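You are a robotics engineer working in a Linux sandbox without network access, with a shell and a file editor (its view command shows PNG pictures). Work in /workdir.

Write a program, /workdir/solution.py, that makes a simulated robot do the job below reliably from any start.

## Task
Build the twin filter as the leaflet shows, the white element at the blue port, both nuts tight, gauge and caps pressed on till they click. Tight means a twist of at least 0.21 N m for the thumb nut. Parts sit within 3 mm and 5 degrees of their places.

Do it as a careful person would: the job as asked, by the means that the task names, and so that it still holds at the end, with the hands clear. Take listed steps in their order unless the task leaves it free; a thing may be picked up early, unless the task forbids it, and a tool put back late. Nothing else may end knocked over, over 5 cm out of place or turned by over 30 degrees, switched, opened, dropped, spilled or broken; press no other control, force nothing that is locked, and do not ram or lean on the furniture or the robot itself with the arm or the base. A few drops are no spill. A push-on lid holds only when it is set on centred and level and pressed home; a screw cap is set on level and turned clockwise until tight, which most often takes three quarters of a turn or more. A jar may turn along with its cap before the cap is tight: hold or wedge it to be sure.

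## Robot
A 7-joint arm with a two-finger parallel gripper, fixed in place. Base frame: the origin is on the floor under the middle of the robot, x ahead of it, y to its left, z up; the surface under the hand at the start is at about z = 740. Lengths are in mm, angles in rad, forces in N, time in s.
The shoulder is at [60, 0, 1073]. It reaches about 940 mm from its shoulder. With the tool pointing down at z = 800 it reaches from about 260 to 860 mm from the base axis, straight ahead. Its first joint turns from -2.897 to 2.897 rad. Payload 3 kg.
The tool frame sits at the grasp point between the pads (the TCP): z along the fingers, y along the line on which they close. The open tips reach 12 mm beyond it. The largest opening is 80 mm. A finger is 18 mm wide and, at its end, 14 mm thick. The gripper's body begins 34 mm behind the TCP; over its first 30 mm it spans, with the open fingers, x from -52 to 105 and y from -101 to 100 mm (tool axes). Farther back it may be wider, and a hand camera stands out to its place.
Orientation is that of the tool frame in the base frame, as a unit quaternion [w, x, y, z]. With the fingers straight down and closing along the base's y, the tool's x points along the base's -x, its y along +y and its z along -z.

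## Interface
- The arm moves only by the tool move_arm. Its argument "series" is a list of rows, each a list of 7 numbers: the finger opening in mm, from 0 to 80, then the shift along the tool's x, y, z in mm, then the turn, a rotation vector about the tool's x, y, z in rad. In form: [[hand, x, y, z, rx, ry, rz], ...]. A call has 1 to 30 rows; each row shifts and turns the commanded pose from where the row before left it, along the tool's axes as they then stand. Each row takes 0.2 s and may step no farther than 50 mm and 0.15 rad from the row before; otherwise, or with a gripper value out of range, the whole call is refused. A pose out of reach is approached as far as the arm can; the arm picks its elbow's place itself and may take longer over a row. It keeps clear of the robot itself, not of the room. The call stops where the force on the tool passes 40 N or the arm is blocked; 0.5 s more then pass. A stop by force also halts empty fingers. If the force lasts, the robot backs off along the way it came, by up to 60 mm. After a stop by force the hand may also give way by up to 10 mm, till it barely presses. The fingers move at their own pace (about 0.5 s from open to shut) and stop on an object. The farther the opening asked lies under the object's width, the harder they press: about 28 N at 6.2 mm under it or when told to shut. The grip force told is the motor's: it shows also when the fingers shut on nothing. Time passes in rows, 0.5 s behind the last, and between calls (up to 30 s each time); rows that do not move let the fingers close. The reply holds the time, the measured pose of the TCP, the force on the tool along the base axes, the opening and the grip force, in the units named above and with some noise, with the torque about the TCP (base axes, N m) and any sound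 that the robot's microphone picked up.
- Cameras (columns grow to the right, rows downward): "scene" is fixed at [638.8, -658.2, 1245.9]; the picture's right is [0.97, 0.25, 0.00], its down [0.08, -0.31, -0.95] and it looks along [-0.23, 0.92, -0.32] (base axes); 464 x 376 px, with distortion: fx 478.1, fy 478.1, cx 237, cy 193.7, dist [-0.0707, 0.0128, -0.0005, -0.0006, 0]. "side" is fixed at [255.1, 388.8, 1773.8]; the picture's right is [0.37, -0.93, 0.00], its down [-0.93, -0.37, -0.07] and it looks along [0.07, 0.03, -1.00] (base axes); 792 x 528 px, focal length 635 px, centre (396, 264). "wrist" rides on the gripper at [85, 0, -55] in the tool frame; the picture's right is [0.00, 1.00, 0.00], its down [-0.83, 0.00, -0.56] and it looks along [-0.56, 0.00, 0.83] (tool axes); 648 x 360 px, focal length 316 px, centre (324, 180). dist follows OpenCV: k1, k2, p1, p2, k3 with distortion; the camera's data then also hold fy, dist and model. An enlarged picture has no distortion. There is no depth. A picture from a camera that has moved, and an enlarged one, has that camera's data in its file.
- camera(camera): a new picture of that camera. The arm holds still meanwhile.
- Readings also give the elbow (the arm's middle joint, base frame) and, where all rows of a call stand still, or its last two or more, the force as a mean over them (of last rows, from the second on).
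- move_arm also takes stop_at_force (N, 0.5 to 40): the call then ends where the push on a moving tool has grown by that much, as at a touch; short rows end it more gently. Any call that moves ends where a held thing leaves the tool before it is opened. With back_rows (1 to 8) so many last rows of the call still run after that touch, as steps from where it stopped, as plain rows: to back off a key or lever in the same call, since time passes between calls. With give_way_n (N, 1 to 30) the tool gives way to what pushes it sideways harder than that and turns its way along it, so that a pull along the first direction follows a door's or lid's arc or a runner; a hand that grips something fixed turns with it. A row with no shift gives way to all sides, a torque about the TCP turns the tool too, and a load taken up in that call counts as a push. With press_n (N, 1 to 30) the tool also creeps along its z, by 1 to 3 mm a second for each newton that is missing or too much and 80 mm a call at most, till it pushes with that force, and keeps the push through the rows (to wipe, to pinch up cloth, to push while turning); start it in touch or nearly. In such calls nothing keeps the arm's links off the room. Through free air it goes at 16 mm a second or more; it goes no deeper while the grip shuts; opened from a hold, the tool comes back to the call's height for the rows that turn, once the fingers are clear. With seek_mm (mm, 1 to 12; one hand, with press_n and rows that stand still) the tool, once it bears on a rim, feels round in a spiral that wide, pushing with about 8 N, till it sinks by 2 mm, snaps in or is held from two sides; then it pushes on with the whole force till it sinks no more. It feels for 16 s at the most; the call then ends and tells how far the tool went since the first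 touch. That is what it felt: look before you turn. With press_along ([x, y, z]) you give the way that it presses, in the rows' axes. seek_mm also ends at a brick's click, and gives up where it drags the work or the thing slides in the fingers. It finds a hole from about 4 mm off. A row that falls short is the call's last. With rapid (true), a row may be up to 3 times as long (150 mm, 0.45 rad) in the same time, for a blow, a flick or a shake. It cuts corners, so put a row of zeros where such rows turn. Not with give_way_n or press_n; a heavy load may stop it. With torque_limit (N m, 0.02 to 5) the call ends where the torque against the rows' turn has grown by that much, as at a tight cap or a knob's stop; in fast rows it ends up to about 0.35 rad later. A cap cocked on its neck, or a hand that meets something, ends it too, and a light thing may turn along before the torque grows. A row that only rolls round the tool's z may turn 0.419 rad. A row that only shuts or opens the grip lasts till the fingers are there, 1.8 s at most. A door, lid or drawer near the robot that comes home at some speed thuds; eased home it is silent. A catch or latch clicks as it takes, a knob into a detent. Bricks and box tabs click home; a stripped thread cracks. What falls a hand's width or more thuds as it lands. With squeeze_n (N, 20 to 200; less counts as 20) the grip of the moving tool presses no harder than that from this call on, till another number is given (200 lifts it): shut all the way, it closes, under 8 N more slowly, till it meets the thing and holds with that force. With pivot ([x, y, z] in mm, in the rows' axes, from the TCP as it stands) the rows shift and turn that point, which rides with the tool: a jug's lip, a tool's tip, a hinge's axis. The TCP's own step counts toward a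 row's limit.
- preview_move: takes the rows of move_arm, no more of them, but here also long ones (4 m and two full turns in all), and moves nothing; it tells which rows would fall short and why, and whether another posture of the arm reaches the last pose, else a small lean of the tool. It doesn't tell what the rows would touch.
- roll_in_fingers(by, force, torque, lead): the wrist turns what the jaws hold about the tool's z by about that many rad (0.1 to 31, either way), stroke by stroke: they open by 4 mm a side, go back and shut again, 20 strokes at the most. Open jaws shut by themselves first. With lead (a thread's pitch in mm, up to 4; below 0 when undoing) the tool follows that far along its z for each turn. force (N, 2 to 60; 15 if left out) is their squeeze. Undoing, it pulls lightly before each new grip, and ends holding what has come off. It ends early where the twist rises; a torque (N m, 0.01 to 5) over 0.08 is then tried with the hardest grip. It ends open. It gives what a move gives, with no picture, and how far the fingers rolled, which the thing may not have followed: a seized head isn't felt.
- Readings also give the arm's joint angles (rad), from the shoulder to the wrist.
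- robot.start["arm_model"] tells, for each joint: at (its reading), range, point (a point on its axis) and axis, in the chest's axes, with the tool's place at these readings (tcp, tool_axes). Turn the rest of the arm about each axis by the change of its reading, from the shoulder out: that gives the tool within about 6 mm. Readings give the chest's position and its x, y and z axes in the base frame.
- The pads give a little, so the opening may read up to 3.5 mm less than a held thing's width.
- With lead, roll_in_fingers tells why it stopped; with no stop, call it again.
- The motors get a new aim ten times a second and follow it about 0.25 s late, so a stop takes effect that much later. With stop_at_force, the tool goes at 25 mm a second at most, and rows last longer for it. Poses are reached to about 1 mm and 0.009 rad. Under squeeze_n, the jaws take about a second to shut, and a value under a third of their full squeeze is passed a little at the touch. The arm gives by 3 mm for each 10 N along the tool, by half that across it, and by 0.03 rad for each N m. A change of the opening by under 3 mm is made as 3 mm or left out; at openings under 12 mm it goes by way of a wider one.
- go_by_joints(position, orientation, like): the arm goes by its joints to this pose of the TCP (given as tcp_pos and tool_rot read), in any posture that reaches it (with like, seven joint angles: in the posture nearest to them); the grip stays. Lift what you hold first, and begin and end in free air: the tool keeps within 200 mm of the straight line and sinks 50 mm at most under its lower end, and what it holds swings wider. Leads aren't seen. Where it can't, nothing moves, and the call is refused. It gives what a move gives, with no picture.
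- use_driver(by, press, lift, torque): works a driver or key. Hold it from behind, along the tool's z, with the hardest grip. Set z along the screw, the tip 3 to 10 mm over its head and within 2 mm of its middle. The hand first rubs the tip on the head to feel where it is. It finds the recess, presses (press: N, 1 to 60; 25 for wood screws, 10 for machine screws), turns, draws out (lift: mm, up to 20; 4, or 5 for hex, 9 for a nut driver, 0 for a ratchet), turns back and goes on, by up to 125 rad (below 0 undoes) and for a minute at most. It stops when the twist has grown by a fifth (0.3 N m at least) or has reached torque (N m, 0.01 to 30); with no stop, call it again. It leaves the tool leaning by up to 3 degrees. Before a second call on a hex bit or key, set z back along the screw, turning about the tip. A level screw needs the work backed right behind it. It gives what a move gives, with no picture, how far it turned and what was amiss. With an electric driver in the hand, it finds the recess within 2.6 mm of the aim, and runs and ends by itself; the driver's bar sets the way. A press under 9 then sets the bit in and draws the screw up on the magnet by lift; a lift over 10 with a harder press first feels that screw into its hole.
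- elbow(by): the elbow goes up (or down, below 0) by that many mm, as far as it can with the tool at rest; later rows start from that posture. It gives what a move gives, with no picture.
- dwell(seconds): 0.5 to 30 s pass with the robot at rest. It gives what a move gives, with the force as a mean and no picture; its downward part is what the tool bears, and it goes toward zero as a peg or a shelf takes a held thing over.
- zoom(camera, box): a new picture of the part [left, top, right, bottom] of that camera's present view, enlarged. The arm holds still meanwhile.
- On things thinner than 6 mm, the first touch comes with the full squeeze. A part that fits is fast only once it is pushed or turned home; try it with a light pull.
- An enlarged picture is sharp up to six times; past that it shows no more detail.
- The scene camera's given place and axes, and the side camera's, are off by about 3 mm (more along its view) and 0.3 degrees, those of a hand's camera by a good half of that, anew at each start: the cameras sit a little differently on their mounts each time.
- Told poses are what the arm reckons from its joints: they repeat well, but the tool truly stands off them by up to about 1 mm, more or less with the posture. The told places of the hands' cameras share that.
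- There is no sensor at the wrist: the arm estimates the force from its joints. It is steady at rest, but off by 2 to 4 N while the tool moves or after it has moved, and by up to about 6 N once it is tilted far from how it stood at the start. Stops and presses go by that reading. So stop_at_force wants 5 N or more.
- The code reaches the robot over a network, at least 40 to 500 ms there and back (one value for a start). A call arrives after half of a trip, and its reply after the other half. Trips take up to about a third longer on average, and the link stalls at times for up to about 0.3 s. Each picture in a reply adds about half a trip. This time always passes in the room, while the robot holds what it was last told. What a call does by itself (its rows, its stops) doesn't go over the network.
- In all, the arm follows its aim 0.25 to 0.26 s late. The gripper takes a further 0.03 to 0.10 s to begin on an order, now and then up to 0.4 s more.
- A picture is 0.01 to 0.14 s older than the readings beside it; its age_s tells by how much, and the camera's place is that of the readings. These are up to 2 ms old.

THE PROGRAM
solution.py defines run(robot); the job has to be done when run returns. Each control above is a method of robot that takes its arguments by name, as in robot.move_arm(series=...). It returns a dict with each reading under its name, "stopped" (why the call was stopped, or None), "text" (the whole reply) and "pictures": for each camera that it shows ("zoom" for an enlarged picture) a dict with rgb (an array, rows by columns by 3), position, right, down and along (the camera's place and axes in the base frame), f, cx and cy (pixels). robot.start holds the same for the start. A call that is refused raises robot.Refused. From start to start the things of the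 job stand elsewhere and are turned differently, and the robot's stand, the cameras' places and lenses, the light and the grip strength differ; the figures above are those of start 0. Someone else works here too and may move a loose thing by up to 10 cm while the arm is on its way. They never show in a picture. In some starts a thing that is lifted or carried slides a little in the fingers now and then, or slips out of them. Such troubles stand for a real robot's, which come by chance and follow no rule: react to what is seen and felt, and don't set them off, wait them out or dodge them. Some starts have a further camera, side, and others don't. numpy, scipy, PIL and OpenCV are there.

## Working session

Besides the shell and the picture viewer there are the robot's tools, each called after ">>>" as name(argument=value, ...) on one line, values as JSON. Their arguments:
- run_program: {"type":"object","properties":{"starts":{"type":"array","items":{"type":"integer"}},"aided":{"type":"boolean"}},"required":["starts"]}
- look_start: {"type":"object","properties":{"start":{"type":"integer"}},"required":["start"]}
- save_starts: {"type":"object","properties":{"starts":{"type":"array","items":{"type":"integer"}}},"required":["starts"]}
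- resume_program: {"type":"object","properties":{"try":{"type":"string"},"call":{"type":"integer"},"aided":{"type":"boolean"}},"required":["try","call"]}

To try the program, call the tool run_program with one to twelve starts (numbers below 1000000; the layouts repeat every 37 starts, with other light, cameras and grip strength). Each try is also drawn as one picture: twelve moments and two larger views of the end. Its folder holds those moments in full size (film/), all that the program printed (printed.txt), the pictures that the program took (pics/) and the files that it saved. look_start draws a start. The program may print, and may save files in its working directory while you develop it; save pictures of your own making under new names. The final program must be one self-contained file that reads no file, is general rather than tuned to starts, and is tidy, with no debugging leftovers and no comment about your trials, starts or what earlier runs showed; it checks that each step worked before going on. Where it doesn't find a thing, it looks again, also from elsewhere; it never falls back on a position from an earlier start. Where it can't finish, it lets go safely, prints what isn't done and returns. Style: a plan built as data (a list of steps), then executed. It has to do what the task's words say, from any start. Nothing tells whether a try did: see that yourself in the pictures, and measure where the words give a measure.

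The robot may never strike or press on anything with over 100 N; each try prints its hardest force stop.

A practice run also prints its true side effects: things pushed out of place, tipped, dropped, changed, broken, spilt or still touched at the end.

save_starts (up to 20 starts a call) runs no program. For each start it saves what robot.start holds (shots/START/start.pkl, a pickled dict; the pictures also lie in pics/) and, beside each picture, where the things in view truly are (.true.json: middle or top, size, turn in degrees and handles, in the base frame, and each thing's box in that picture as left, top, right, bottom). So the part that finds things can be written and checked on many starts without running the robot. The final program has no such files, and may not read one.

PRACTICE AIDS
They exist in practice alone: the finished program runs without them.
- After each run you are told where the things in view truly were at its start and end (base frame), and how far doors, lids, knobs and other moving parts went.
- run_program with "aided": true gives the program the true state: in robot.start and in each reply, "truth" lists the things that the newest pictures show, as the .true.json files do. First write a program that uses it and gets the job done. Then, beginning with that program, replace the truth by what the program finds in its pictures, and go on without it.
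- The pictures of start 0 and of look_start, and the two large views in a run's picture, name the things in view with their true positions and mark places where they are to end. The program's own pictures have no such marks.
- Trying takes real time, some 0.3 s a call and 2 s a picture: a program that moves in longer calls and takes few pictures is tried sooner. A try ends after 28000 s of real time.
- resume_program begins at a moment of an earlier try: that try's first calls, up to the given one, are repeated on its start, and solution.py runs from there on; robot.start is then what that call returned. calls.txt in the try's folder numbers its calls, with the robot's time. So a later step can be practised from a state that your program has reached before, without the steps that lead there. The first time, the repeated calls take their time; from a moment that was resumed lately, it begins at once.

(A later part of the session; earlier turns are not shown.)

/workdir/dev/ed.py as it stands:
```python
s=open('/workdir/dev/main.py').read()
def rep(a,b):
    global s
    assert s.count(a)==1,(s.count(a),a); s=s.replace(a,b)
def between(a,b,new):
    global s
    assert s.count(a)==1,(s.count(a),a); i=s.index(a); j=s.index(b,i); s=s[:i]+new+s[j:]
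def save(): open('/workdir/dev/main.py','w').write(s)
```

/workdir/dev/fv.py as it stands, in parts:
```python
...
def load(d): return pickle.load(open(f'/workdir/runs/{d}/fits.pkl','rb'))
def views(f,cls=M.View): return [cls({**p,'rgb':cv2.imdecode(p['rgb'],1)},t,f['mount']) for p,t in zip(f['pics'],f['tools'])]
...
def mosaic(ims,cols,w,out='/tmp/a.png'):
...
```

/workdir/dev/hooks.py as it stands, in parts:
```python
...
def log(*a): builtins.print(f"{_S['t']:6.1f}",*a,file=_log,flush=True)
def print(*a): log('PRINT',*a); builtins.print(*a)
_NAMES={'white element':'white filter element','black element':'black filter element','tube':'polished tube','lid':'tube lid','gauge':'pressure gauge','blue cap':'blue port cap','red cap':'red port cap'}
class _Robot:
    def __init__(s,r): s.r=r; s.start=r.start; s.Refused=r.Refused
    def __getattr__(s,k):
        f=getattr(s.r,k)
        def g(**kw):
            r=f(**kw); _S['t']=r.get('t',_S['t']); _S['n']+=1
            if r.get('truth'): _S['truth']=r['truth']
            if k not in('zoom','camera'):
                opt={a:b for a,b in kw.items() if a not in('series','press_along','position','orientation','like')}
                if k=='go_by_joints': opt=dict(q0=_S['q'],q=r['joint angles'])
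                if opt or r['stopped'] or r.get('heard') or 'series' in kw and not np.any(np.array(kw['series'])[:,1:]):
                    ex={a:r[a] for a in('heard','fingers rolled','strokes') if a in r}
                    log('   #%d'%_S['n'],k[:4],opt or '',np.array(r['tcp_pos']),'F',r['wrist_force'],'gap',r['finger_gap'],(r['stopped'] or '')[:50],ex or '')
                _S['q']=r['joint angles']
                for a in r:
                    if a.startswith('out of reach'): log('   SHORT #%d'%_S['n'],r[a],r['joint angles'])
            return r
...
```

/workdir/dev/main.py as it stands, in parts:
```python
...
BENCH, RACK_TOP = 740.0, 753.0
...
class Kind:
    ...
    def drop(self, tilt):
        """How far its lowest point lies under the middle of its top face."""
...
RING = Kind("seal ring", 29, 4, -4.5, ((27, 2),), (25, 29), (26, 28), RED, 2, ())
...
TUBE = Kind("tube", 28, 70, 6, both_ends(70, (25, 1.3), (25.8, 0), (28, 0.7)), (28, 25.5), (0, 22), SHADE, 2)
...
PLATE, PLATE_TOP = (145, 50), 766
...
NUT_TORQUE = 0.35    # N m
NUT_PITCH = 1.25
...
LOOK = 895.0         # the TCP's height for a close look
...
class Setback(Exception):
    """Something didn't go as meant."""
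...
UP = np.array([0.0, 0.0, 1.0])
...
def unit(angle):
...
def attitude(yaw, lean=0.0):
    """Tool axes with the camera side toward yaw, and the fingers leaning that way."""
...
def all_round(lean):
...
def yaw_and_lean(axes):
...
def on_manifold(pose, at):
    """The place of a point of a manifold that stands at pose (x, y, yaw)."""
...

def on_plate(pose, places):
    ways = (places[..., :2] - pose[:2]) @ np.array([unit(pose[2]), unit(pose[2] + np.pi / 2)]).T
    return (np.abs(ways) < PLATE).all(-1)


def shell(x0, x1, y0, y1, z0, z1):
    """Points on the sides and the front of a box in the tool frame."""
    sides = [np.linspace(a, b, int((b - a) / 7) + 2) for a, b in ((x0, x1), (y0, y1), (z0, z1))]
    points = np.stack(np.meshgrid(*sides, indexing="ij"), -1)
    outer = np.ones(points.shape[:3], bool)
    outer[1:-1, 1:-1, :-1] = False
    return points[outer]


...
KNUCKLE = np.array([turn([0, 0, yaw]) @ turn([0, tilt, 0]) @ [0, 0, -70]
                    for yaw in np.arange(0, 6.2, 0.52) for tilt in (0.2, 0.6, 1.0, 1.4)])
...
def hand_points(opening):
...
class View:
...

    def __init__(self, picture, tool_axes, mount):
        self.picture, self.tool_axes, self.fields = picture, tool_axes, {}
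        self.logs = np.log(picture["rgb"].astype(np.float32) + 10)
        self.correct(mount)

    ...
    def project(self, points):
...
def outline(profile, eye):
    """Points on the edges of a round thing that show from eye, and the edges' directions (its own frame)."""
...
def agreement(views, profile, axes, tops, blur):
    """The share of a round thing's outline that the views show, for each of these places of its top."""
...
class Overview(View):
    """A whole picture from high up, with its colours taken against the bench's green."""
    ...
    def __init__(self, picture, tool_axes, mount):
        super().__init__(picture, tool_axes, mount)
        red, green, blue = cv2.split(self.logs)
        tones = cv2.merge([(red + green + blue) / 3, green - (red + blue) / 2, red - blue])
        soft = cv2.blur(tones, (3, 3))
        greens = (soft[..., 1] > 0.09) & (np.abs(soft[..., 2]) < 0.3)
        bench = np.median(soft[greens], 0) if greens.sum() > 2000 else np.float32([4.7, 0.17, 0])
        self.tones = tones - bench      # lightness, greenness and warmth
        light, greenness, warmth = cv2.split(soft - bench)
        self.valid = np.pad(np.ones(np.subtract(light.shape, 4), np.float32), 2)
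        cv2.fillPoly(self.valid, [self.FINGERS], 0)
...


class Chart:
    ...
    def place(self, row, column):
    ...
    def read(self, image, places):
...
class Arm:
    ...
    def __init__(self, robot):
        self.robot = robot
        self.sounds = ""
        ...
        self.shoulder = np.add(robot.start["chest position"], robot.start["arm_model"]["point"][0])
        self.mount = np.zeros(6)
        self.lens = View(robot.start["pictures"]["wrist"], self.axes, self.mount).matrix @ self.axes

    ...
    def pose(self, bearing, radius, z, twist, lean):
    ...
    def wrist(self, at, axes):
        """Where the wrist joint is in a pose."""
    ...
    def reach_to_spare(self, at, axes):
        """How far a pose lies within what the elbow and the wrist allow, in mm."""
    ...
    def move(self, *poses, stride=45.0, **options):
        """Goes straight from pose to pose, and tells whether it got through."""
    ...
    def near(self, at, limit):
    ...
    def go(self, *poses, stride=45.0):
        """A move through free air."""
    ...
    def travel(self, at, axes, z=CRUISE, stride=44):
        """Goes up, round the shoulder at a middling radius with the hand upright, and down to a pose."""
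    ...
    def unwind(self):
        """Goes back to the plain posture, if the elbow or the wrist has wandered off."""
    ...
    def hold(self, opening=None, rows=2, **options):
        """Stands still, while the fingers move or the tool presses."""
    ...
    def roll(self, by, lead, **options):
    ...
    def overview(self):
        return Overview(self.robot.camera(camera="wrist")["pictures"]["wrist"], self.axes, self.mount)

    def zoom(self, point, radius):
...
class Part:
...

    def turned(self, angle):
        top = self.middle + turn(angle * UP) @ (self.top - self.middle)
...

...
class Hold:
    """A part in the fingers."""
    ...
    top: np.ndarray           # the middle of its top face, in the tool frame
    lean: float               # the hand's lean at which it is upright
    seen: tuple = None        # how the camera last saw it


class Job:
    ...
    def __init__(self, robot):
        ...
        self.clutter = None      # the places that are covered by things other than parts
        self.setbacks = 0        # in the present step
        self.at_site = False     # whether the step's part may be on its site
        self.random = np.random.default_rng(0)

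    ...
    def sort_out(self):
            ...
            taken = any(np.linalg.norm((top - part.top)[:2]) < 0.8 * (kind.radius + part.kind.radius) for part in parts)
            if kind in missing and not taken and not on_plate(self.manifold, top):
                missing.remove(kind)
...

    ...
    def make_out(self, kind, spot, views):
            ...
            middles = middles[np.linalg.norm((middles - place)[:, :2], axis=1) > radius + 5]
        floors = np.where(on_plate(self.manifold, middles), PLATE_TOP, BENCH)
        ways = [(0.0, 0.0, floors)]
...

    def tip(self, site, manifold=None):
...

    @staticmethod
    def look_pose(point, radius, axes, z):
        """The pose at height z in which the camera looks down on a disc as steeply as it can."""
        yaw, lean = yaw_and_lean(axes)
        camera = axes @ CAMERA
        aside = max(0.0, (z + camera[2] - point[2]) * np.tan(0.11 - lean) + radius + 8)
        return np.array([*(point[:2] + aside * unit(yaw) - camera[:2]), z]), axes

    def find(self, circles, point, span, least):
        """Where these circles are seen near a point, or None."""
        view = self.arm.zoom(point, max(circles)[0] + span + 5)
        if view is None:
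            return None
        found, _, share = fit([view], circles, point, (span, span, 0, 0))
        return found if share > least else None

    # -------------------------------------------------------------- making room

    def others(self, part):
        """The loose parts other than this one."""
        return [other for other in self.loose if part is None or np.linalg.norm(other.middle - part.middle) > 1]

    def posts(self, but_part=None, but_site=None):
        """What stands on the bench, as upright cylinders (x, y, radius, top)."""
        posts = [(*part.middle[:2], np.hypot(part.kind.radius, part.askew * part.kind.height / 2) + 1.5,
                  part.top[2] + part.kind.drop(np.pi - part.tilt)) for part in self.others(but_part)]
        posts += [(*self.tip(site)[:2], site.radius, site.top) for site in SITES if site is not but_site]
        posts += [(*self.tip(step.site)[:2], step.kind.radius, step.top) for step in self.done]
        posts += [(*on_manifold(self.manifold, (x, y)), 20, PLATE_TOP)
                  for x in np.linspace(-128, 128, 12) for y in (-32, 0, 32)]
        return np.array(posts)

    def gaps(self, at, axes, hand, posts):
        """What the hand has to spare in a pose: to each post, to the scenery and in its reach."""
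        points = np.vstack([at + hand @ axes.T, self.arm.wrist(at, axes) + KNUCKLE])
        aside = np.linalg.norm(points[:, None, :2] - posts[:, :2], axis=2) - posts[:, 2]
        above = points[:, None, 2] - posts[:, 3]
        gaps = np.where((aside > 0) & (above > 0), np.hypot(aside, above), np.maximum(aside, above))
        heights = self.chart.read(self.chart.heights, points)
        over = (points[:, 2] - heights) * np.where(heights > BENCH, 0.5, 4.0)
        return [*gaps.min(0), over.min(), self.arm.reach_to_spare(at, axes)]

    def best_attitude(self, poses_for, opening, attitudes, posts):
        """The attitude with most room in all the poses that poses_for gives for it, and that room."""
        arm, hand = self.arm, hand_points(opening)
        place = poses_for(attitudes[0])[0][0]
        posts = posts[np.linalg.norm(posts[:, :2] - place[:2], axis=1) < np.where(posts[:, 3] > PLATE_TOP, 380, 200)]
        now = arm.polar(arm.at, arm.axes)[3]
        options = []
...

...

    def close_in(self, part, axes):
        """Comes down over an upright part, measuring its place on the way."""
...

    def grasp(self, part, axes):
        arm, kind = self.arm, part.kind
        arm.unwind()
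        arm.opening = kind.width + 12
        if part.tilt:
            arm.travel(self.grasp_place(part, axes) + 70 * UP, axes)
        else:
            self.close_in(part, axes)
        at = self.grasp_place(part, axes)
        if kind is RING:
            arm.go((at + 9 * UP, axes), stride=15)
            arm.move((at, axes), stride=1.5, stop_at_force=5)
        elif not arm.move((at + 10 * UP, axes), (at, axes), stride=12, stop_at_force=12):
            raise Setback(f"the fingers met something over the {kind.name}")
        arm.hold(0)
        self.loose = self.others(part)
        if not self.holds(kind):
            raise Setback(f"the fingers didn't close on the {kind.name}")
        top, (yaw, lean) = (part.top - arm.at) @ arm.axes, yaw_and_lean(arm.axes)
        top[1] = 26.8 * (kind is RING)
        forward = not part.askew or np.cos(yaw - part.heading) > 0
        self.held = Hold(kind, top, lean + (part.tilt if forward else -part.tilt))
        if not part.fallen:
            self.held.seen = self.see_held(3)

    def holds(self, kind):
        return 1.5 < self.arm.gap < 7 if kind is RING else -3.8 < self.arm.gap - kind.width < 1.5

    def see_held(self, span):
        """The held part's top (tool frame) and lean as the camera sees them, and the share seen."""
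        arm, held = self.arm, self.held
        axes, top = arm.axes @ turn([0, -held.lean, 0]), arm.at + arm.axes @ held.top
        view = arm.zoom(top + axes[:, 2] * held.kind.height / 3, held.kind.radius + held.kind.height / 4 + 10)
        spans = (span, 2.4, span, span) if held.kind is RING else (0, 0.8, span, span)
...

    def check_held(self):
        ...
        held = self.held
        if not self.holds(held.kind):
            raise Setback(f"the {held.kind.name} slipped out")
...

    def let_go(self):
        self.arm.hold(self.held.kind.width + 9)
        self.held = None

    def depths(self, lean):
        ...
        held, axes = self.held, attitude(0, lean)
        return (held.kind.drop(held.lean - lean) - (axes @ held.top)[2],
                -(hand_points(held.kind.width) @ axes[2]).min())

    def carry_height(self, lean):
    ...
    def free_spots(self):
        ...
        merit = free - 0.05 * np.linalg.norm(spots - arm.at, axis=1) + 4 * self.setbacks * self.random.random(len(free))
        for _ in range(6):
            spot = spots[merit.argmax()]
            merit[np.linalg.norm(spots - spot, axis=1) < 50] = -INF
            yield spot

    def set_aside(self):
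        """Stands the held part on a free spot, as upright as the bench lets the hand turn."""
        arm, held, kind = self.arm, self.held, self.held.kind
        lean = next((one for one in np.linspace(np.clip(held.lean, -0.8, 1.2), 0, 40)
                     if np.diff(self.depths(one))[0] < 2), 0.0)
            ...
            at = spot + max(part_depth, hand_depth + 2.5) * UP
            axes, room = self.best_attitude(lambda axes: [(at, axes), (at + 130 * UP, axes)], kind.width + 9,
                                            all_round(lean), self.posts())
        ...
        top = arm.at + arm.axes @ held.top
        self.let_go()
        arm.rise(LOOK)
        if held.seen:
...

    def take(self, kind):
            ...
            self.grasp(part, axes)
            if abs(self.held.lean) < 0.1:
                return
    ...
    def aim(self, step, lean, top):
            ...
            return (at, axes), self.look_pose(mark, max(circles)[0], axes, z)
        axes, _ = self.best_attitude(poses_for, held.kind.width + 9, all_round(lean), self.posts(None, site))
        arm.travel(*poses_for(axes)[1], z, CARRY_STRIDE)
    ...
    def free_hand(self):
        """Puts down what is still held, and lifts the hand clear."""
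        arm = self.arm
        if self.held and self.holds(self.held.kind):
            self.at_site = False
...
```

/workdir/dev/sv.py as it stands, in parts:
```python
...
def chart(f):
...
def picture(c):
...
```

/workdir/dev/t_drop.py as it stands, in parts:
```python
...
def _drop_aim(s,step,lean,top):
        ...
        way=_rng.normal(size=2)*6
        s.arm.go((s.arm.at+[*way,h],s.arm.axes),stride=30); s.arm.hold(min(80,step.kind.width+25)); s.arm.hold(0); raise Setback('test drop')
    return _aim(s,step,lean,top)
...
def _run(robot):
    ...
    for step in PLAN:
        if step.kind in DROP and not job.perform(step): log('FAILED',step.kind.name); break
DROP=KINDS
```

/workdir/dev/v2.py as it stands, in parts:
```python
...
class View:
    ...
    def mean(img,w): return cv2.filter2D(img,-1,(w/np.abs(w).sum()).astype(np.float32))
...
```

View /tmp/a.png

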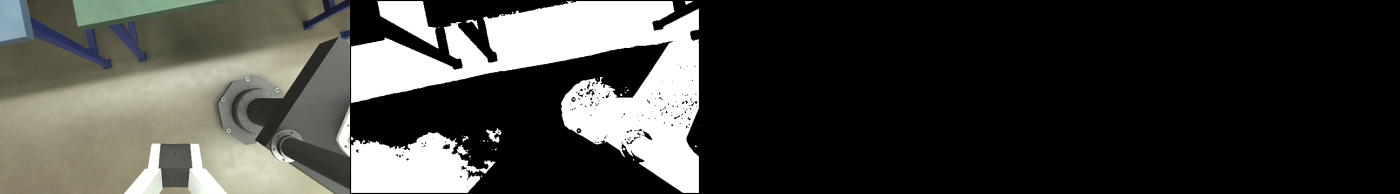

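```bash
cd /workdir/dev; python3 - <<'E'
from ed import *
between("    def __init__(self, picture, tool_axes, mount):\n        super()","        light, greenness, warmth",'''    def __init__(self, picture, tool_axes, mount, green=None):
        super().__init__(picture, tool_axes, mount)
        r, g, b = cv2.split(self.logs)
        tones = cv2.merge([(r + g + b) / 3, g - (r + b) / 2, r - b])      # lightness, greenness and warmth
        soft = cv2.blur(tones, (3, 3))
        hue, spread = ((0.2, 0), (0.11, 0.3)) if green is None else (green, (0.05, 0.1))
        greens = (np.abs(soft[..., 1:] - hue) < spread).all(-1)
        bench = np.median(soft[greens], 0) if greens.sum() > 2000 else np.float32([4.7, *hue])
        self.green = bench[1:] if greens.mean() > 0.25 else green
        self.tones = tones - bench
''')
rep("""        return Overview(self.robot.camera(camera="wrist")["pictures"]["wrist"], self.axes, self.mount)
""","""        view = Overview(self.robot.camera(camera="wrist")["pictures"]["wrist"], self.axes, self.mount, self.green)
        self.green = view.green
        return view
""")
rep("        self.mount = np.zeros(6)\n","        self.mount = np.zeros(6)     # the camera's shift and turn on the hand\n        self.green = None            # the bench's hue to that camera\n")
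between("def on_plate(","def shell(",'''def off_plate(pose, places):
    """How far places lie outside the manifold's plate."""
    ways = (places[..., :2] - pose[:2]) @ np.array([unit(pose[2]), unit(pose[2] + np.pi / 2)]).T
    return (np.abs(ways) - PLATE).max(-1)


''')
rep("not on_plate(self.manifold, top)","off_plate(self.manifold, top) > 0")
rep("np.where(on_plate(self.manifold, middles), PLATE_TOP, BENCH)","np.where(off_plate(self.manifold, middles) < 0, PLATE_TOP, BENCH)")
between("        posts += [(*on_manifold(self.manifold, (x, y)), 20","    def best_attitude(",'''        return np.array(posts + self.bumps)

    def gaps(self, at, axes, hand, posts):
        """What the hand has to spare in a pose: to each post, the plate and the scenery, and in its reach."""
        points = np.vstack([at + hand @ axes.T, self.arm.wrist(at, axes) + KNUCKLE])
        aside = np.c_[np.linalg.norm(points[:, None, :2] - posts[:, :2], axis=2) - posts[:, 2],
                      off_plate(self.manifold, points)]
        above = points[:, None, 2] - [*posts[:, 3], PLATE_TOP]
        gaps = np.where((aside > 0) & (above > 0), np.hypot(aside, above), np.maximum(aside, above))
        heights = self.chart.read(self.chart.heights, points)
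        over = (points[:, 2] - heights) * np.where(heights > BENCH, 0.5, 4.0)
        return [*gaps.min(0), over.min(), self.arm.reach_to_spare(at, axes)]

''')
rep("""        place = poses_for(attitudes[0])[0][0]
        posts = posts[np.linalg.norm(posts[:, :2] - place[:2], axis=1) < np.where(posts[:, 3] > PLATE_TOP, 380, 200)]
""","")
rep("        self.setbacks = 0        # in the present step\n","        self.bumps = []          # posts for what the fingers ran into in the present step\n        self.setbacks = 0        # in the present step\n")
rep("        self.at_site = False\n        for self.setbacks","        self.at_site, self.bumps = False, []\n        for self.setbacks")
rep("""    def turned(self, angle):""",'''    def endwise(self, axes):
        """Whether fingers in this attitude close on its ends."""
        return abs(axes[:, 1] @ self.axes[:, 2]) > 0.7

    def width(self, axes):
        return self.kind.height if self.endwise(axes) else self.kind.width

    def turned(self, angle):''')
rep("""    lean: float               # the hand's lean at which it is upright
""","""    lean: float               # the hand's lean at which it is upright
    width: float              # between the fingers
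    endwise: bool             # held by its ends, it can be moved but not stood up
""")
between("    @staticmethod\n    def grasp_place","    def close_in(",'''    @staticmethod
    def grasp_place(part, axes):
        kind = part.kind
        if not part.fallen:
            return part.top - axes @ [0, 26.8 * (kind is RING), -kind.grip]
        at = part.top + part.axes[:, 2] * min(10, kind.height / 3)
        if part.endwise(axes):
            at = part.middle + (kind.radius - 4) * UP
        return np.array([*at[:2], max(at[2], part.top[2] - kind.drop(part.tilt) + 16.5)])

    def ways_to_take(self, part):
        """Lists of attitudes, the preferred first; a fallen part is best taken so that it can be stood up."""
        if not part.tilt:
            ways = [all_round(lean) for lean in (0.0, 0.35, 0.55, 0.75)]
            if part.kind is RING and RACK_TOP < part.top[2] < PLATE_TOP:
                rails = self.chart.rails(part.top)
                ways.insert(0, [attitude(rails + side) for side in (np.pi / 2, -np.pi / 2)])
            return ways
        if not part.askew:
            return [all_round(lean) for lean in (-0.5, -0.3, 0.0, 0.4, 0.75)]
        if not part.fallen:
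            return [[attitude(part.heading, -part.tilt), attitude(part.heading + np.pi, part.tilt)]]
        ways = [[attitude(part.heading, ahead), attitude(part.heading + np.pi, back)]
                for ahead, back in ((-0.5, 0.8), (-0.3, 0.5), (0.0, 0.0), (0.3, -0.5))]
        return ways + [[attitude(part.heading + side, lean) for side in (np.pi / 2, -np.pi / 2)]
                       for lean in (0.0, 0.45, -0.45)]

    def plan_grasp(self, part, site=None):
        """The attitude in which to take a part, and its merit."""
        def poses_for(axes):
            at = self.grasp_place(part, axes) + 6 * UP * (part.kind is RING)      # the tips feel for a ring's floor
            last = (at + 125 * UP, axes) if part.tilt else self.look_pose(part.top, part.kind.radius, axes, LOOK)
            return (at, axes), (np.array([*at[:2], max(at[2], 860)]), axes), last
        plans = []
        for rank, attitudes in enumerate([all_round(0.0)] if site else self.ways_to_take(part)):
            axes, room = self.best_attitude(poses_for, part.width(attitudes[0]) + 12, attitudes, self.posts(part, site))
            plans.append((axes, min(room, 14) - 8 * rank if room > 1 else room - 100))
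            if room > 3:
                break
        return max(plans, key=lambda plan: plan[1])

''')
between("    def grasp(self","    def see_held(",'''    def grasp(self, part, axes):
        arm, kind = self.arm, part.kind
        arm.unwind()
        arm.opening = min(80, part.width(axes) + 12)
        if part.tilt:
            arm.travel(self.grasp_place(part, axes) + 70 * UP, axes)
        else:
            self.close_in(part, axes)
        at = self.grasp_place(part, axes)
        if kind is RING:
            arm.go((at + 9 * UP, axes), stride=15)
            arm.move((at, axes), stride=1.5, stop_at_force=5)
        else:
            arm.move((at + 10 * UP, axes), (at, axes), stride=12, stop_at_force=12)
        if not arm.near(at, 9 if part.fallen or kind is RING else 4):
            tips = [arm.at + arm.axes @ [0, side * (arm.opening / 2 + 7), 12] for side in (-1, 1)]
            self.bumps += [(*tip[:2], 8, tip[2]) for tip in tips]
            raise Setback(f"the fingers met something over the {kind.name}")
        arm.hold(0)
        self.loose = self.others(part)
        top, (yaw, lean) = (part.top - arm.at) @ arm.axes, yaw_and_lean(arm.axes)
        top[1] = 26.8 * (kind is RING)
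        forward = not part.askew or np.cos(yaw - part.heading) > 0
        self.held = Hold(kind, top, lean + (part.tilt if forward else -part.tilt), part.width(axes), part.endwise(axes))
        if not self.holds():
            raise Setback(f"the fingers didn't close on the {kind.name}")
        if not part.fallen:
            self.held.seen = self.see_held(3)

    def holds(self):
        return self.held and self.arm.gap > 1.5 and -3.8 < self.arm.gap - self.held.width < 2.5

''')
s=s.replace("self.holds(held.kind)","self.holds()").replace("if self.held and self.holds(self.held.kind):","if self.holds():")
import ed; ed.s=s if False else ed.s.replace("self.holds(held.kind)","self.holds()").replace("if self.held and self.holds(self.held.kind):","if self.holds():")
rep("self.arm.hold(self.held.kind.width + 9)","self.arm.hold(self.held.width + 9)")
rep("""        return (held.kind.drop(held.lean - lean) - (axes @ held.top)[2],
                -(hand_points(held.kind.width) @ axes[2]).min())""","""        drop = held.kind.radius if held.endwise else held.kind.drop(held.lean - lean)
        return drop - (axes @ held.top)[2], -(hand_points(held.width) @ axes[2]).min()""")
rep("np.linspace(np.clip(held.lean, -0.8, 1.2), 0, 40)","np.linspace(0 if held.endwise else np.clip(held.lean, -0.8, 1.2), 0, 40)")
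rep("(at + 130 * UP, axes)], kind.width + 9,","(at + 130 * UP, axes)], held.width + 9,")
rep("best_attitude(poses_for, held.kind.width + 9,","best_attitude(poses_for, held.width + 9,")
rep("if abs(self.held.lean) < 0.1:","if abs(self.held.lean) < 0.1 and not self.held.endwise:")
between("        for _ in range(6):\n            arm.roll","        self.let_go()\n        if not tight",'''        for _ in range(6):
            arm.roll(31, NUT_PITCH, torque=NUT_TORQUE)
            tight = "rose to the torque" in str(arm.stopped)
            if tight:
                break
''')
save()
E
sed -i "s/(r\['stopped'\] or '')\[:50\]/(r['stopped'] or '')[:250 if k[0]=='r' else 50]/" hooks.py; python3 -m pyflakes main.py 2>/dev/null || python3 -c "import main"; grep -n "on_plate\|holds(" main.py; grep -h "too hard" -r ../runs/*/printed.txt ../runs/*/calls.txt | head -3
```

```text
1000:        if not self.holds():
1005:    def holds(self):
1020:        if not self.holds():
1148:            if not self.holds():
1229:        if self.holds():
```

```bash
cd /workdir/dev; sed -i 's/9 if part.fallen or kind is RING else 4/9 if part.fallen or kind is RING else 5/' main.py; python3 - <<'E'
s=open('t_drop.py').read()
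s=s.replace("""        s.arm.go((s.arm.at+[*way,h],s.arm.axes),stride=30); s.arm.hold""","""        if _rng.random()<0.35:
            z=s.carry_height(0); u=_rng.uniform(0.1,0.9); p=s.arm.at*(1-u)+u*s.tip(step.site); p[2]=z; log('   MIDWAY',round(u,2),p); s.arm.travel(p,s.arm.axes,z,30)
        else: s.arm.go((s.arm.at+[*way,h],s.arm.axes),stride=30)
        s.arm.hold""")
s=s.replace("log('FAILED',step.kind.name); break","log('FAILED',step.kind.name); job.free_hand(); break")
s=s.replace("raise Setback('test drop')","raise Setback('T')")
s+="""
def print(*a):
    log('PRINT',*a)
    if a[0]!='Setback: T.': builtins.print(a[0][:70])
"""
open('t_drop.py','w').write(s)
E
cat main.py hooks.py t_drop.py > ../solution.py; echo "TRIES=5; cv2.setNumThreads(1)" >> ../solution.py
```

```text
(no output)
```

>>> run_program(starts=[14,11,18,8], aided=true)

```text
start 14: the program ran to its end; ended at 2401 s after 1029 calls; force stops 0; side effects: none; picture: runs/021_start14/film.png
truly, at the start (base frame, mm): filter manifold middle [425.0, 414.0, 802.0], turned 137.0 degrees; seal ring middle [496.0, 525.0, 755.0], turned -26.0 degrees; support core middle [265.0, 446.0, 767.0], turned 26.0 degrees; white filter element middle [577.0, 213.0, 767.0], turned -100.0 degrees; polished tube middle [120.0, 696.0, 775.0], turned -95.0 degrees; tube lid middle [435.0, 625.0, 748.0], turned -169.0 degrees; seal ring middle [566.0, 491.0, 755.0], turned -26.0 degrees; support core middle [700.0, 299.0, 767.0], turned -126.0 degrees; black filter element middle [250.0, 507.0, 767.0], turned -37.0 degrees; polished tube middle [817.0, 242.0, 775.0], turned -41.0 degrees; tube lid middle [662.0, 118.0, 748.0], turned -118.0 degrees; thumb nut middle [345.0,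 681.0, 749.0], turned -91.0 degrees; blue port cap middle [564.0, 621.0, 751.0], turned 119.0 degrees; thumb nut middle [651.0, 534.0, 749.0], turned 70.0 degrees; red port cap middle [652.0, 379.0, 751.0], turned 173.0 degrees; pressure gauge middle [860.0, 386.0, 756.0], turned 52.0 degrees
truly, at the end (base frame, mm): filter manifold middle [425.0, 414.0, 802.0], turned 137.0 degrees; seal ring middle [377.0, 443.0, 768.0], turned 5.0 degrees; support core middle [456.0, 368.0, 805.0], turned -21.0 degrees; white filter element middle [457.0, 369.0, 805.0], turned -97.0 degrees; polished tube middle [456.0, 369.0, 805.0], turned -136.0 degrees; tube lid middle [377.0, 444.0, 841.0], turned 178.0 degrees; seal ring middle [457.0, 367.0, 768.0], turned 26.0 degrees; support core middle [377.0, 443.0, 805.0], turned -119.0 degrees; black filter element middle [378.0, 444.0, 805.0], turned -30.0 degrees; polished tube middle [377.0, 444.0, 805.0], turned 15.0 degrees; tube lid middle [456.0, 368.0, 841.0], turned -79.0 degrees; thumb nut middle [457.0, 368.0, 857.0], turned -153.0 degrees; blue port cap middle [502.0, 324.0, 782.0], turned 119.0 degrees; thumb nut middle [377.0, 443.0, 857.0], turned -5.0 degrees; red port cap middle [331.0, 487.0, 782.0], turned 47.0 degrees; pressure gauge middle [445.0, 436.0, 788.0], turned 0.0 degrees
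Setback: the arm didn't get through (stopped in row 4: the held thing 
Setback: the arm didn't get through (stopped in row 4: the held thing 
Setback: the arm didn't get through (stopped in row 4: the held thing

start 11: the program ran to its end; ended at 2085 s after 1036 calls; force stops 0; side effects: none; picture: runs/021_start11/film.png
truly, at the start (base frame, mm): filter manifold middle [466.0, -41.0, 802.0], turned -90.0 degrees; seal ring middle [650.0, -35.0, 755.0], turned -84.0 degrees; support core middle [419.0, 150.0, 767.0], turned 27.0 degrees; white filter element middle [365.0, -173.0, 767.0], turned 133.0 degrees; polished tube middle [378.0, 276.0, 775.0], turned 8.0 degrees; tube lid middle [675.0, 174.0, 748.0], turned 143.0 degrees; seal ring middle [658.0, -113.0, 755.0], turned -84.0 degrees; support core middle [546.0, 1.0, 767.0], turned -119.0 degrees; black filter element middle [481.0, 161.0, 767.0], turned 164.0 degrees; polished tube middle [678.0, -309.0, 775.0], turned -179.0 degrees; tube lid middle [304.0, 34.0, 748.0], turned -104.0 degrees; thumb nut middle [484.0, 267.0, 749.0], turned -100.0 degrees; blue port cap middle [575.0, 51.0, 751.0], turned -159.0 degrees; thumb nut middle [588.0, -278.0, 749.0], turned 157.0 degrees; red port cap middle [582.0, -117.0, 751.0], turned -102.0 degrees; pressure gauge middle [481.0, -353.0, 756.0], turned -78.0 degrees
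truly, at the end (base frame, mm): filter manifold middle [465.0, -42.0, 802.0], turned -90.0 degrees; seal ring middle [477.0, -97.0, 768.0], turned -61.0 degrees; support core middle [478.0, -97.0, 805.0], turned -25.0 degrees; white filter element middle [476.0, 13.0, 805.0], turned 148.0 degrees; polished tube middle [478.0, -97.0, 805.0], turned -48.0 degrees; tube lid middle [476.0, 14.0, 841.0], turned 142.0 degrees; seal ring middle [476.0, 13.0, 768.0], turned 34.0 degrees; support core middle [476.0, 13.0, 805.0], turned -111.0 degrees; black filter element middle [477.0, -97.0, 805.0], turned 172.0 degrees; polished tube middle [476.0, 14.0, 805.0], turned -20.0 degrees; tube lid middle [478.0, -97.0, 841.0], turned -70.0 degrees; thumb nut middle [477.0, -97.0, 857.0], turned 139.0 degrees; blue port cap middle [476.0, 76.0, 782.0], turned -83.0 degrees; thumb nut middle [477.0, 13.0, 857.0], turned 124.0 degrees; red port cap middle [478.0, -160.0, 782.0], turned -94.0 degrees; pressure gauge middle [435.0, -42.0, 788.0], turned -86.0 degrees
Setback: the fingers didn't close on the seal ring.
Setback: the fingers met something over the seal ring.

start 18: the program ran to its end; ended at 2435 s after 1075 calls; force stops 0; side effects: tf gauge was dropped, not set down; tf lid1 was dropped, not set down; tf nut1 was dropped, not set down; picture: runs/021_start18/film.png
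truly, at the start (base frame, mm): filter manifold middle [351.0, 396.0, 802.0], turned -42.0 degrees; seal ring middle [447.0, 502.0, 755.0], turned -43.0 degrees; support core middle [128.0, 425.0, 767.0], turned -84.0 degrees; white filter element middle [455.0, 129.0, 767.0], turned -51.0 degrees; polished tube middle [6.0, 574.0, 775.0], turned 158.0 degrees; tube lid middle [297.0, 764.0, 748.0], turned -29.0 degrees; seal ring middle [504.0, 449.0, 755.0], turned -43.0 degrees; support core middle [556.0, 372.0, 767.0], turned -39.0 degrees; black filter element middle [136.0, 525.0, 767.0], turned -116.0 degrees; polished tube middle [669.0, 140.0, 775.0], turned -54.0 degrees; tube lid middle [233.0, 354.0, 748.0], turned -112.0 degrees; thumb nut middle [250.0, 621.0, 749.0], turned 80.0 degrees; blue port cap middle [370.0, 526.0, 751.0], turned 43.0 degrees; thumb nut middle [582.0, 284.0, 749.0], turned -153.0 degrees; red port cap middle [616.0, 236.0, 751.0], turned 178.0 degrees; pressure gauge middle [695.0, 322.0, 756.0], turned -73.0 degrees
truly, at the end (base frame, mm): filter manifold middle [350.0, 394.0, 802.0], turned -43.0 degrees; seal ring middle [398.0, 366.0, 768.0], turned -141.0 degrees; support core middle [399.0, 366.0, 805.0], turned -142.0 degrees; white filter element middle [318.0, 440.0, 805.0], turned -38.0 degrees; polished tube middle [317.0, 441.0, 805.0], turned 128.0 degrees; tube lid middle [317.0, 440.0, 841.0], turned -26.0 degrees; seal ring middle [318.0, 441.0, 768.0], turned -124.0 degrees; support core middle [318.0, 440.0, 805.0], turned -12.0 degrees; black filter element middle [400.0, 366.0, 805.0], turned -143.0 degrees; polished tube middle [398.0, 366.0, 805.0], turned -25.0 degrees; tube lid middle [399.0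, 366.0, 841.0], turned -90.0 degrees; thumb nut middle [318.0, 440.0, 857.0], turned 8.0 degrees; blue port cap middle [271.0, 483.0, 782.0], turned -160.0 degrees; thumb nut middle [398.0, 366.0, 857.0], turned -25.0 degrees; red port cap middle [444.0, 323.0, 782.0], turned -130.0 degrees; pressure gauge middle [329.0, 372.0, 788.0], turned 120.0 degrees
Setback: the ring doesn't go down the stud.
Setback: the arm didn't get through (stopped in row 4: the held thing 
Setback: the arm didn't get through (stopped in row 4: the held thing 
Setback: the arm didn't get through (stopped in row 4: the held thing

start 8: the program ran to its end; ended at 2131 s after 1016 calls; force stops 0; side effects: tf nut1 was dropped, not set down; tf lid1 was dropped, not set down; picture: runs/021_start8/film.png
truly, at the start (base frame, mm): filter manifold middle [387.0, -253.0, 802.0], turned -131.0 degrees; seal ring middle [530.0, -361.0, 755.0], turned -118.0 degrees; support core middle [660.0, -56.0, 767.0], turned -65.0 degrees; white filter element middle [155.0, -327.0, 767.0], turned 151.0 degrees; polished tube middle [753.0, -92.0, 775.0], turned -3.0 degrees; tube lid middle [560.0, -84.0, 748.0], turned -157.0 degrees; seal ring middle [493.0, -430.0, 755.0], turned -118.0 degrees; support core middle [465.0, -508.0, 767.0], turned 156.0 degrees; black filter element middle [467.0, 2.0, 767.0], turned 75.0 degrees; polished tube middle [265.0, -472.0, 775.0], turned 125.0 degrees; tube lid middle [94.0, -389.0, 748.0], turned -49.0 degrees; thumb nut middle [634.0, -297.0, 749.0], turned 35.0 degrees; blue port cap middle [516.0, -261.0, 751.0], turned -35.0 degrees; thumb nut middle [293.0, -633.0, 749.0], turned 35.0 degrees; red port cap middle [364.0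, -501.0, 751.0], turned 81.0 degrees; pressure gauge middle [217.0, -712.0, 756.0], turned -11.0 degrees
truly, at the end (base frame, mm): filter manifold middle [386.0, -253.0, 802.0], turned -132.0 degrees; seal ring middle [430.0, -219.0, 768.0], turned -105.0 degrees; support core middle [357.0, -302.0, 805.0], turned -110.0 degrees; white filter element middle [431.0, -219.0, 805.0], turned -155.0 degrees; polished tube middle [431.0, -220.0, 805.0], turned -49.0 degrees; tube lid middle [431.0, -220.0, 841.0], turned 170.0 degrees; seal ring middle [358.0, -302.0, 768.0], turned -120.0 degrees; support core middle [431.0, -219.0, 805.0], turned -158.0 degrees; black filter element middle [358.0, -303.0, 805.0], turned 21.0 degrees; polished tube middle [358.0, -302.0, 805.0], turned 67.0 degrees; tube lid middle [359.0, -302.0, 841.0], turned -39.0 degrees; thumb nut middle [431.0, -220.0, 857.0], turned -15.0 degrees; blue port cap middle [473.0, -173.0, 782.0], turned 41.0 degrees; thumb nut middle [358.0, -302.0, 857.0], turned -25.0 degrees; red port cap middle [316.0, -349.0, 782.0], turned -150.0 degrees; pressure gauge middle [363.0, -233.0, 788.0], turned 77.0 degrees
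```

```bash
cd /workdir/runs; for d in 18 8 14 11; do echo == $d; grep -E "DROP|MIDWAY|thud|PRINT Setback: [^T]" 021_start$d/log.txt | sed -E 's/.*DROP (.*)/| \1/; s/.*MIDWAY ([0-9.]+).*/mid \1/; s/.*thud.*/thud/; s/.*Setback: (.{30}).*/[\1]/' | tr '\n' ' '; echo; done; grep -hE "EXAMINE" 021_start*/log.txt | sed -E 's/np.float64//; s/array//' | grep -vE "tilt 0 cpu" | cut -c18-200
```

```text
== 18
| seal ring 86 thud [the ring doesn't go down the s] | seal ring 75 | support core 78 | support core 73 | white element 77 | black element 59 | tube 80 | tube 61 | lid 69 [the arm didn't get through (st] | lid 97 mid 0.3 thud [the arm didn't get through (st] | thumb nut 64 mid 0.89 thud | thumb nut 94 mid 0.75 [the arm didn't get through (st] | gauge 53 mid 0.42 thud | blue cap 108 mid 0.2 thud | red cap 98 mid 0.68 thud 
== 8
| seal ring 81 mid 0.5 thud | seal ring 71 mid 0.85 | support core 94 thud | support core 98 thud | white element 87 thud | black element 77 | tube 75 | tube 105 thud | lid 105 thud | lid 77 mid 0.41 thud | thumb nut 93 mid 0.29 thud | thumb nut 68 mid 0.18 thud | gauge 88 mid 0.89 thud | blue cap 84 | red cap 108 thud 
== 14
| seal ring 70 | seal ring 78 | support core 100 mid 0.84 thud [the arm didn't get through (st] | support core 63 | white element 99 [the arm didn't get through (st] | black element 56 | tube 80 | tube 91 mid 0.83 | lid 76 mid 0.4 thud [the arm didn't get through (st] | lid 71 | thumb nut 86 | thumb nut 100 thud | gauge 57 mid 0.51 thud | blue cap 94 | red cap 95 
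== 11
| seal ring 63 [the fingers didn't close on th] [the fingers met something over] | seal ring 86 thud | support core 78 | support core 97 mid 0.26 thud | white element 70 mid 0.2 thud | black element 84 | tube 83 mid 0.34 thud | tube 75 | lid 72 | lid 59 mid 0.55 thud | thumb nut 69 | thumb nut 99 thud | gauge 87 thud | blue cap 64 | red cap 78 
seal ring [ 645. -125.] {0.0: 0.78, 0.1: 0.99, 0.3: 0.98, 0.4: 0.84, 0.5: 0.68} -> (([ 645.1, -125.3,  752.1]), 0.15, 3.9) truth d [-0.13  0.28] z [743.0, 763.0] tilt 11 cpu 2
seal ring [ 645. -128.] {0.0: 0.77, 0.1: 1.0, 0.3: 0.96, 0.4: 0.8, 0.5: 0.65} -> (([ 644.1, -126.5,  751.2]), 0.15, 4.16) truth d [-0.07 -0.45] z [743.0, 760.0] tilt 10 cpu 2
seal ring [ 640. -124.] {0.0: 0.73, 0.1: 1.01, 0.3: 0.95, 0.4: 0.8, 0.5: 0.66} -> (([ 641.3, -125.2,  750.6]), 0.15, 4.94) truth d [0.72 0.24] z [744.0, 758.0] tilt 9 cpu 2
black element [473. 186.] {0.0: 0.09, 1.6: 0.38} -> (([476.9, 193.8, 760.4]), 1.57, 1.3) truth d [0.12 0.17] z [740.0, 782.0] tilt 90 cpu 3
black element [610. 286.] {0.0: 0.67, 1.6: 0.1} -> (([608.6, 298.3, 767.5]), 0.0, 0.0) truth d [ 0.36 -0.3 ] z [740.0, 795.0] tilt 180 cpu 3
tube [ 712. -186.] {0.0: 0.12, 1.6: 0.37} -> (([ 717.5, -164.9,  768. ]), 1.57, 1.2) truth d [ 0.52 -0.08] z [729.0, 807.0] tilt 90 cpu 3
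tube [ 588. -428.] {0.0: 0.07, 1.6: 0.22} -> (([ 586.4, -425.5,  766.6]), 1.57, 0.74) truth d [ 2.62 -2.47] z [729.0, 806.0] tilt 90 cpu 3
tube [408. 537.] {0.0: 0.13, 1.6: 0.31} -> (([396. , 552.9, 767.2]), 1.57, 2.34) truth d [0.01 0.06] z [735.0, 800.0] tilt 90 cpu 3
tube [268. 605.] {0.0: 0.06, 1.6: 0.33} -> (([268.5, 606.3, 767.8]), 1.57, 2.56) truth d [-0.46 -0.32] z [735.0, 800.0] tilt 90 cpu 3
tube [244. 613.] {0.0: 0.56, 1.6: 0.11} -> (([244.4, 613.8, 775. ]), 0.0, 0.0) truth d [-0.4  -0.83] z [740.0, 810.0] tilt 180 cpu 3
red cap [671. 319.] {0.0: 0.31, 3.1: 0.24, 1.6: 0.58} -> (([673.1, 320. , 750.5]), 1.57, 1.87) truth d [-0.1   0.02] z [737.0, 764.0] tilt 90 cpu 4
lid [137. 470.] {3.1: 0.53, 0.0: 0.34, 1.6: 0.09} -> (([137.6, 468.6, 748. ]), 3.14, 0.0) truth d [-0.64 -0.63] z [740.0, 756.0] tilt 180 cpu 7
thumb nut [396. 477.] {0.0: 0.37, 3.1: 0.45, 1.6: 0.17} -> (([397. , 476. , 748.5]), 3.14, 0.0) truth d [-1.03 -0.03] z [740.0, 757.0] tilt 180 cpu 5
blue cap [381. 527.] {0.0: 0.23, 3.1: 0.23, 1.6: 0.51} -> (([383.6, 525.3, 750.5]), 1.57, 0.27) truth d [-0.62 -0.31] z [736.0, 765.0] tilt 90 cpu 5
seal ring [ 363. -280.] {0.0: 0.54, 0.1: 0.91, 0.3: 0.92, 0.4: 0.74, 0.5: 0.56} -> (([ 389.1, -284.9,  772.5]), 0.3, 0.52) truth d [-0.09 -0.06] z [764.0, 785.0] tilt 13 cpu 2
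tube [ 278. -510.] {0.0: 0.04, 1.6: 0.2} -> (([ 288.1, -526.3,  768.8]), 1.57, 1.94) truth d [0.92 0.32] z [735.0, 801.0] tilt 90 cpu 3
gauge [ 128. -353.] {0.0: 0.14, 3.1: 0.12, 1.2: 0.54, 1.6: 0.2} -> (([ 132.9, -356.5,  756.6]), 1.23, 3.6) truth d [ 0.15 -0.47] z [728.0, 786.0] tilt 71 cpu 7
red cap [ 413. -397.] {0.0: 0.26, 3.1: 0.21, 1.6: 0.49} -> (([ 411.3, -397. ,  751.5]), 1.57, 4.24) truth d [ 0.7  -0.02] z [737.0, 764.0] tilt 90 cpu 4
red cap [ 364. -517.] {3.1: 0.7, 0.0: 0.51, 1.6: 0.29} -> (([ 405.4, -490.2,  751. ]), 3.14, 0.0) truth d [ 0.57 -0.76] z [740.0, 762.0] tilt 180 cpu 4
red cap [ 384. -505.] {0.0: 0.32, 3.1: 0.25, 1.6: 0.56} -> (([ 382.5, -506.8,  750.7]), 1.57, 0.5) truth d [ 0.5  -0.23] z [736.0, 765.0] tilt 90 cpu 3
```

```bash
cd /workdir/runs; grep -B9 "close on the seal\|over the seal" 021_start11/log.txt | cut -c1-200; grep -B8 -A6 "go down the stud" 021_start18/log.txt | cut -c1-200;  grep -h "roll" 021_start*/log.txt | grep -o "gap [0-9.]* [a-z].*" | cut -c10-260 | sed -E "s/\{.*//" | sort | uniq -c
```

```text
  75.1    #49 move  [ 650.2 -151.5  824.1] F [-0.5, 1.1, -0.8] gap 29.2  
  76.3    #50 move  [ 650.2 -151.5  824.1] F [-0.4, 1.2, -0.8] gap 0.0  
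  76.3 PRINT Setback: T.
  77.3    #51 move  [ 650.2 -151.5  824.1] F [-0.4, 1.2, -0.9] gap 8.1  
 136.2   EXAMINE seal ring [ 645. -125.] {0.0: 0.78, 0.1: 0.99, 0.3: 0.98, 0.4: 0.84, 0.5: 0.68} -> (array([ 645.1, -125.3,  752.1]), 0.15, 3.9) truth d [-0.13  0.28] z [743.0, 763.0] tilt 11 cpu 2
 136.2 survey cpu 21.4 15 []
 136.2   att r/twist/lean [620.43   0.99  -0.15] room 18.7
 147.0    #80 move {'stop_at_force': 5} [ 662.6 -145.8  766.6] F [0.4, 2.5, -0.1] gap 16.0 stopped in row 3: the force on the tool changed by 
 148.2    #81 move  [ 662.6 -145.7  766.6] F [0.3, 2.0, -0.3] gap 0.0  
 148.2 PRINT Setback: the fingers didn't close on the seal ring.
 149.4    #82 move  [ 662.6 -145.8  766.6] F [0.3, 2.0, -0.2] gap 8.1  
 205.6   EXAMINE seal ring [ 645. -128.] {0.0: 0.77, 0.1: 1.0, 0.3: 0.96, 0.4: 0.8, 0.5: 0.65} -> (array([ 644.1, -126.5,  751.2]), 0.15, 4.16) truth d [-0.07 -0.45] z [743.0, 760.0] tilt 10 cpu 2
 205.6 survey cpu 19.3 15 []
 205.6   att r/twist/lean [622.94   1.25  -0.15] room 15.0
 216.4    #111 move {'stop_at_force': 5} [ 666.9 -141.5  766.7] F [-0.7, 2.6, -0.4] gap 16.0 stopped in row 4: the force on the tool changed by 
 216.4 PRINT Setback: the fingers met something over the seal ring.
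 184.6    #90 move  [428.9 521.9 762.1] F [-0.2, -1.0, 3.5] gap 4.4  
 184.6    fit see_held (27, 2) d [-1.   0.5  0.5] tilt -0.011 share 0.73
 184.6   grasped [-0.11 26.8   5.17] lean 0.00 top z 757.0 truth d [-0.33  0.58] z [753.0, 758.0] tilt 1
 184.6   att r/twist/lean [538.08   1.42   0.6 ] room 12.8
 190.9    fit see_held (27, 2) d [-0.1 -0.5 -0.2] tilt -0.004 share 0.80
 190.9   held [ 0.79 25.8   4.47] lean -0.01 top z 898.6 truth d [-0.92 -0.04] z [878.0, 914.0] tilt 34
 190.9    fit find (22.5, 0) d [0.  0.2 0. ] tilt 0.000 share 0.83
 197.9    #96 move {'stop_at_force': 9} [326.5 467.7 792.2] F [1.7, -1.0, 3.7] gap 4.4 stopped in row 14: the force on the tool changed b 
 197.9 PRINT Setback: the ring doesn't go down the stud.
 197.9   att r/twist/lean [680.     1.36   0.  ] room 10.0
 207.4    #98 move {'stop_at_force': 12} [ 94.1 678.7 766.8] F [-1.0, 0.1, 3.8] gap 4.4  
 209.5    #99 move {'stop_at_force': 6} [ 94.4 679.1 754.2] F [1.3, -0.2, 5.1] gap 4.4  
 210.8    #100 move  [ 94.4 679.1 754.2] F [1.3, -0.1, 5.1] gap 13.3  
 213.8    #102 move  [ 94.4 679.3 895.4] F [-1.4, 0.2, 2.7] gap 21.5  
 235.1 survey cpu 15.9 15 []
      1 it turns too hard, or the strokes slip, at about 0.27 N m 
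      1 it turns too hard, or the strokes slip, at about 0.28 N m 
      8 the twist at the wrist rose to the torque asked for 
```

```bash
cd /workdir/dev; python3 - <<'E'
from fv import *
ims=[]
for d,x in (('021_start8',278),('021_start11',588)):
    f=[f for f in load(d) if f['who']=='examine' and abs(f['spot'][0]-x)<2 and f['kind']=='tube'][0]
    top=f['out'][0]; ax=f['axes']
    for v in views(f):
        im=cv2.resize(v.picture['rgb'],None,fx=1.5,fy=1.5); P,_=M.outline(M.TUBE.profile,(v.eye-top)@ax)
        for u in v.project(top+P@ax.T): cv2.circle(im,(int(u[0]*1.5),int(u[1]*1.5)),1,(255,0,255),-1)
        u=(v.project(top+ax[:,2]*35)*1.5).astype(int); R=190
        print(round(float(M.agreement([v],M.TUBE.profile,ax,top[None],0.5)[0]),2),end=' ')
        ims.append(cv2.copyMakeBorder(im,300,300,300,300,cv2.BORDER_CONSTANT)[u[1]+300-R:u[1]+300+R,u[0]+300-R:u[0]+300+R])
mosaic(ims,4,380)
E
```

```text
0.16 0.18 0.27 0.18 0.27 0.24 0.2 0.12 
```

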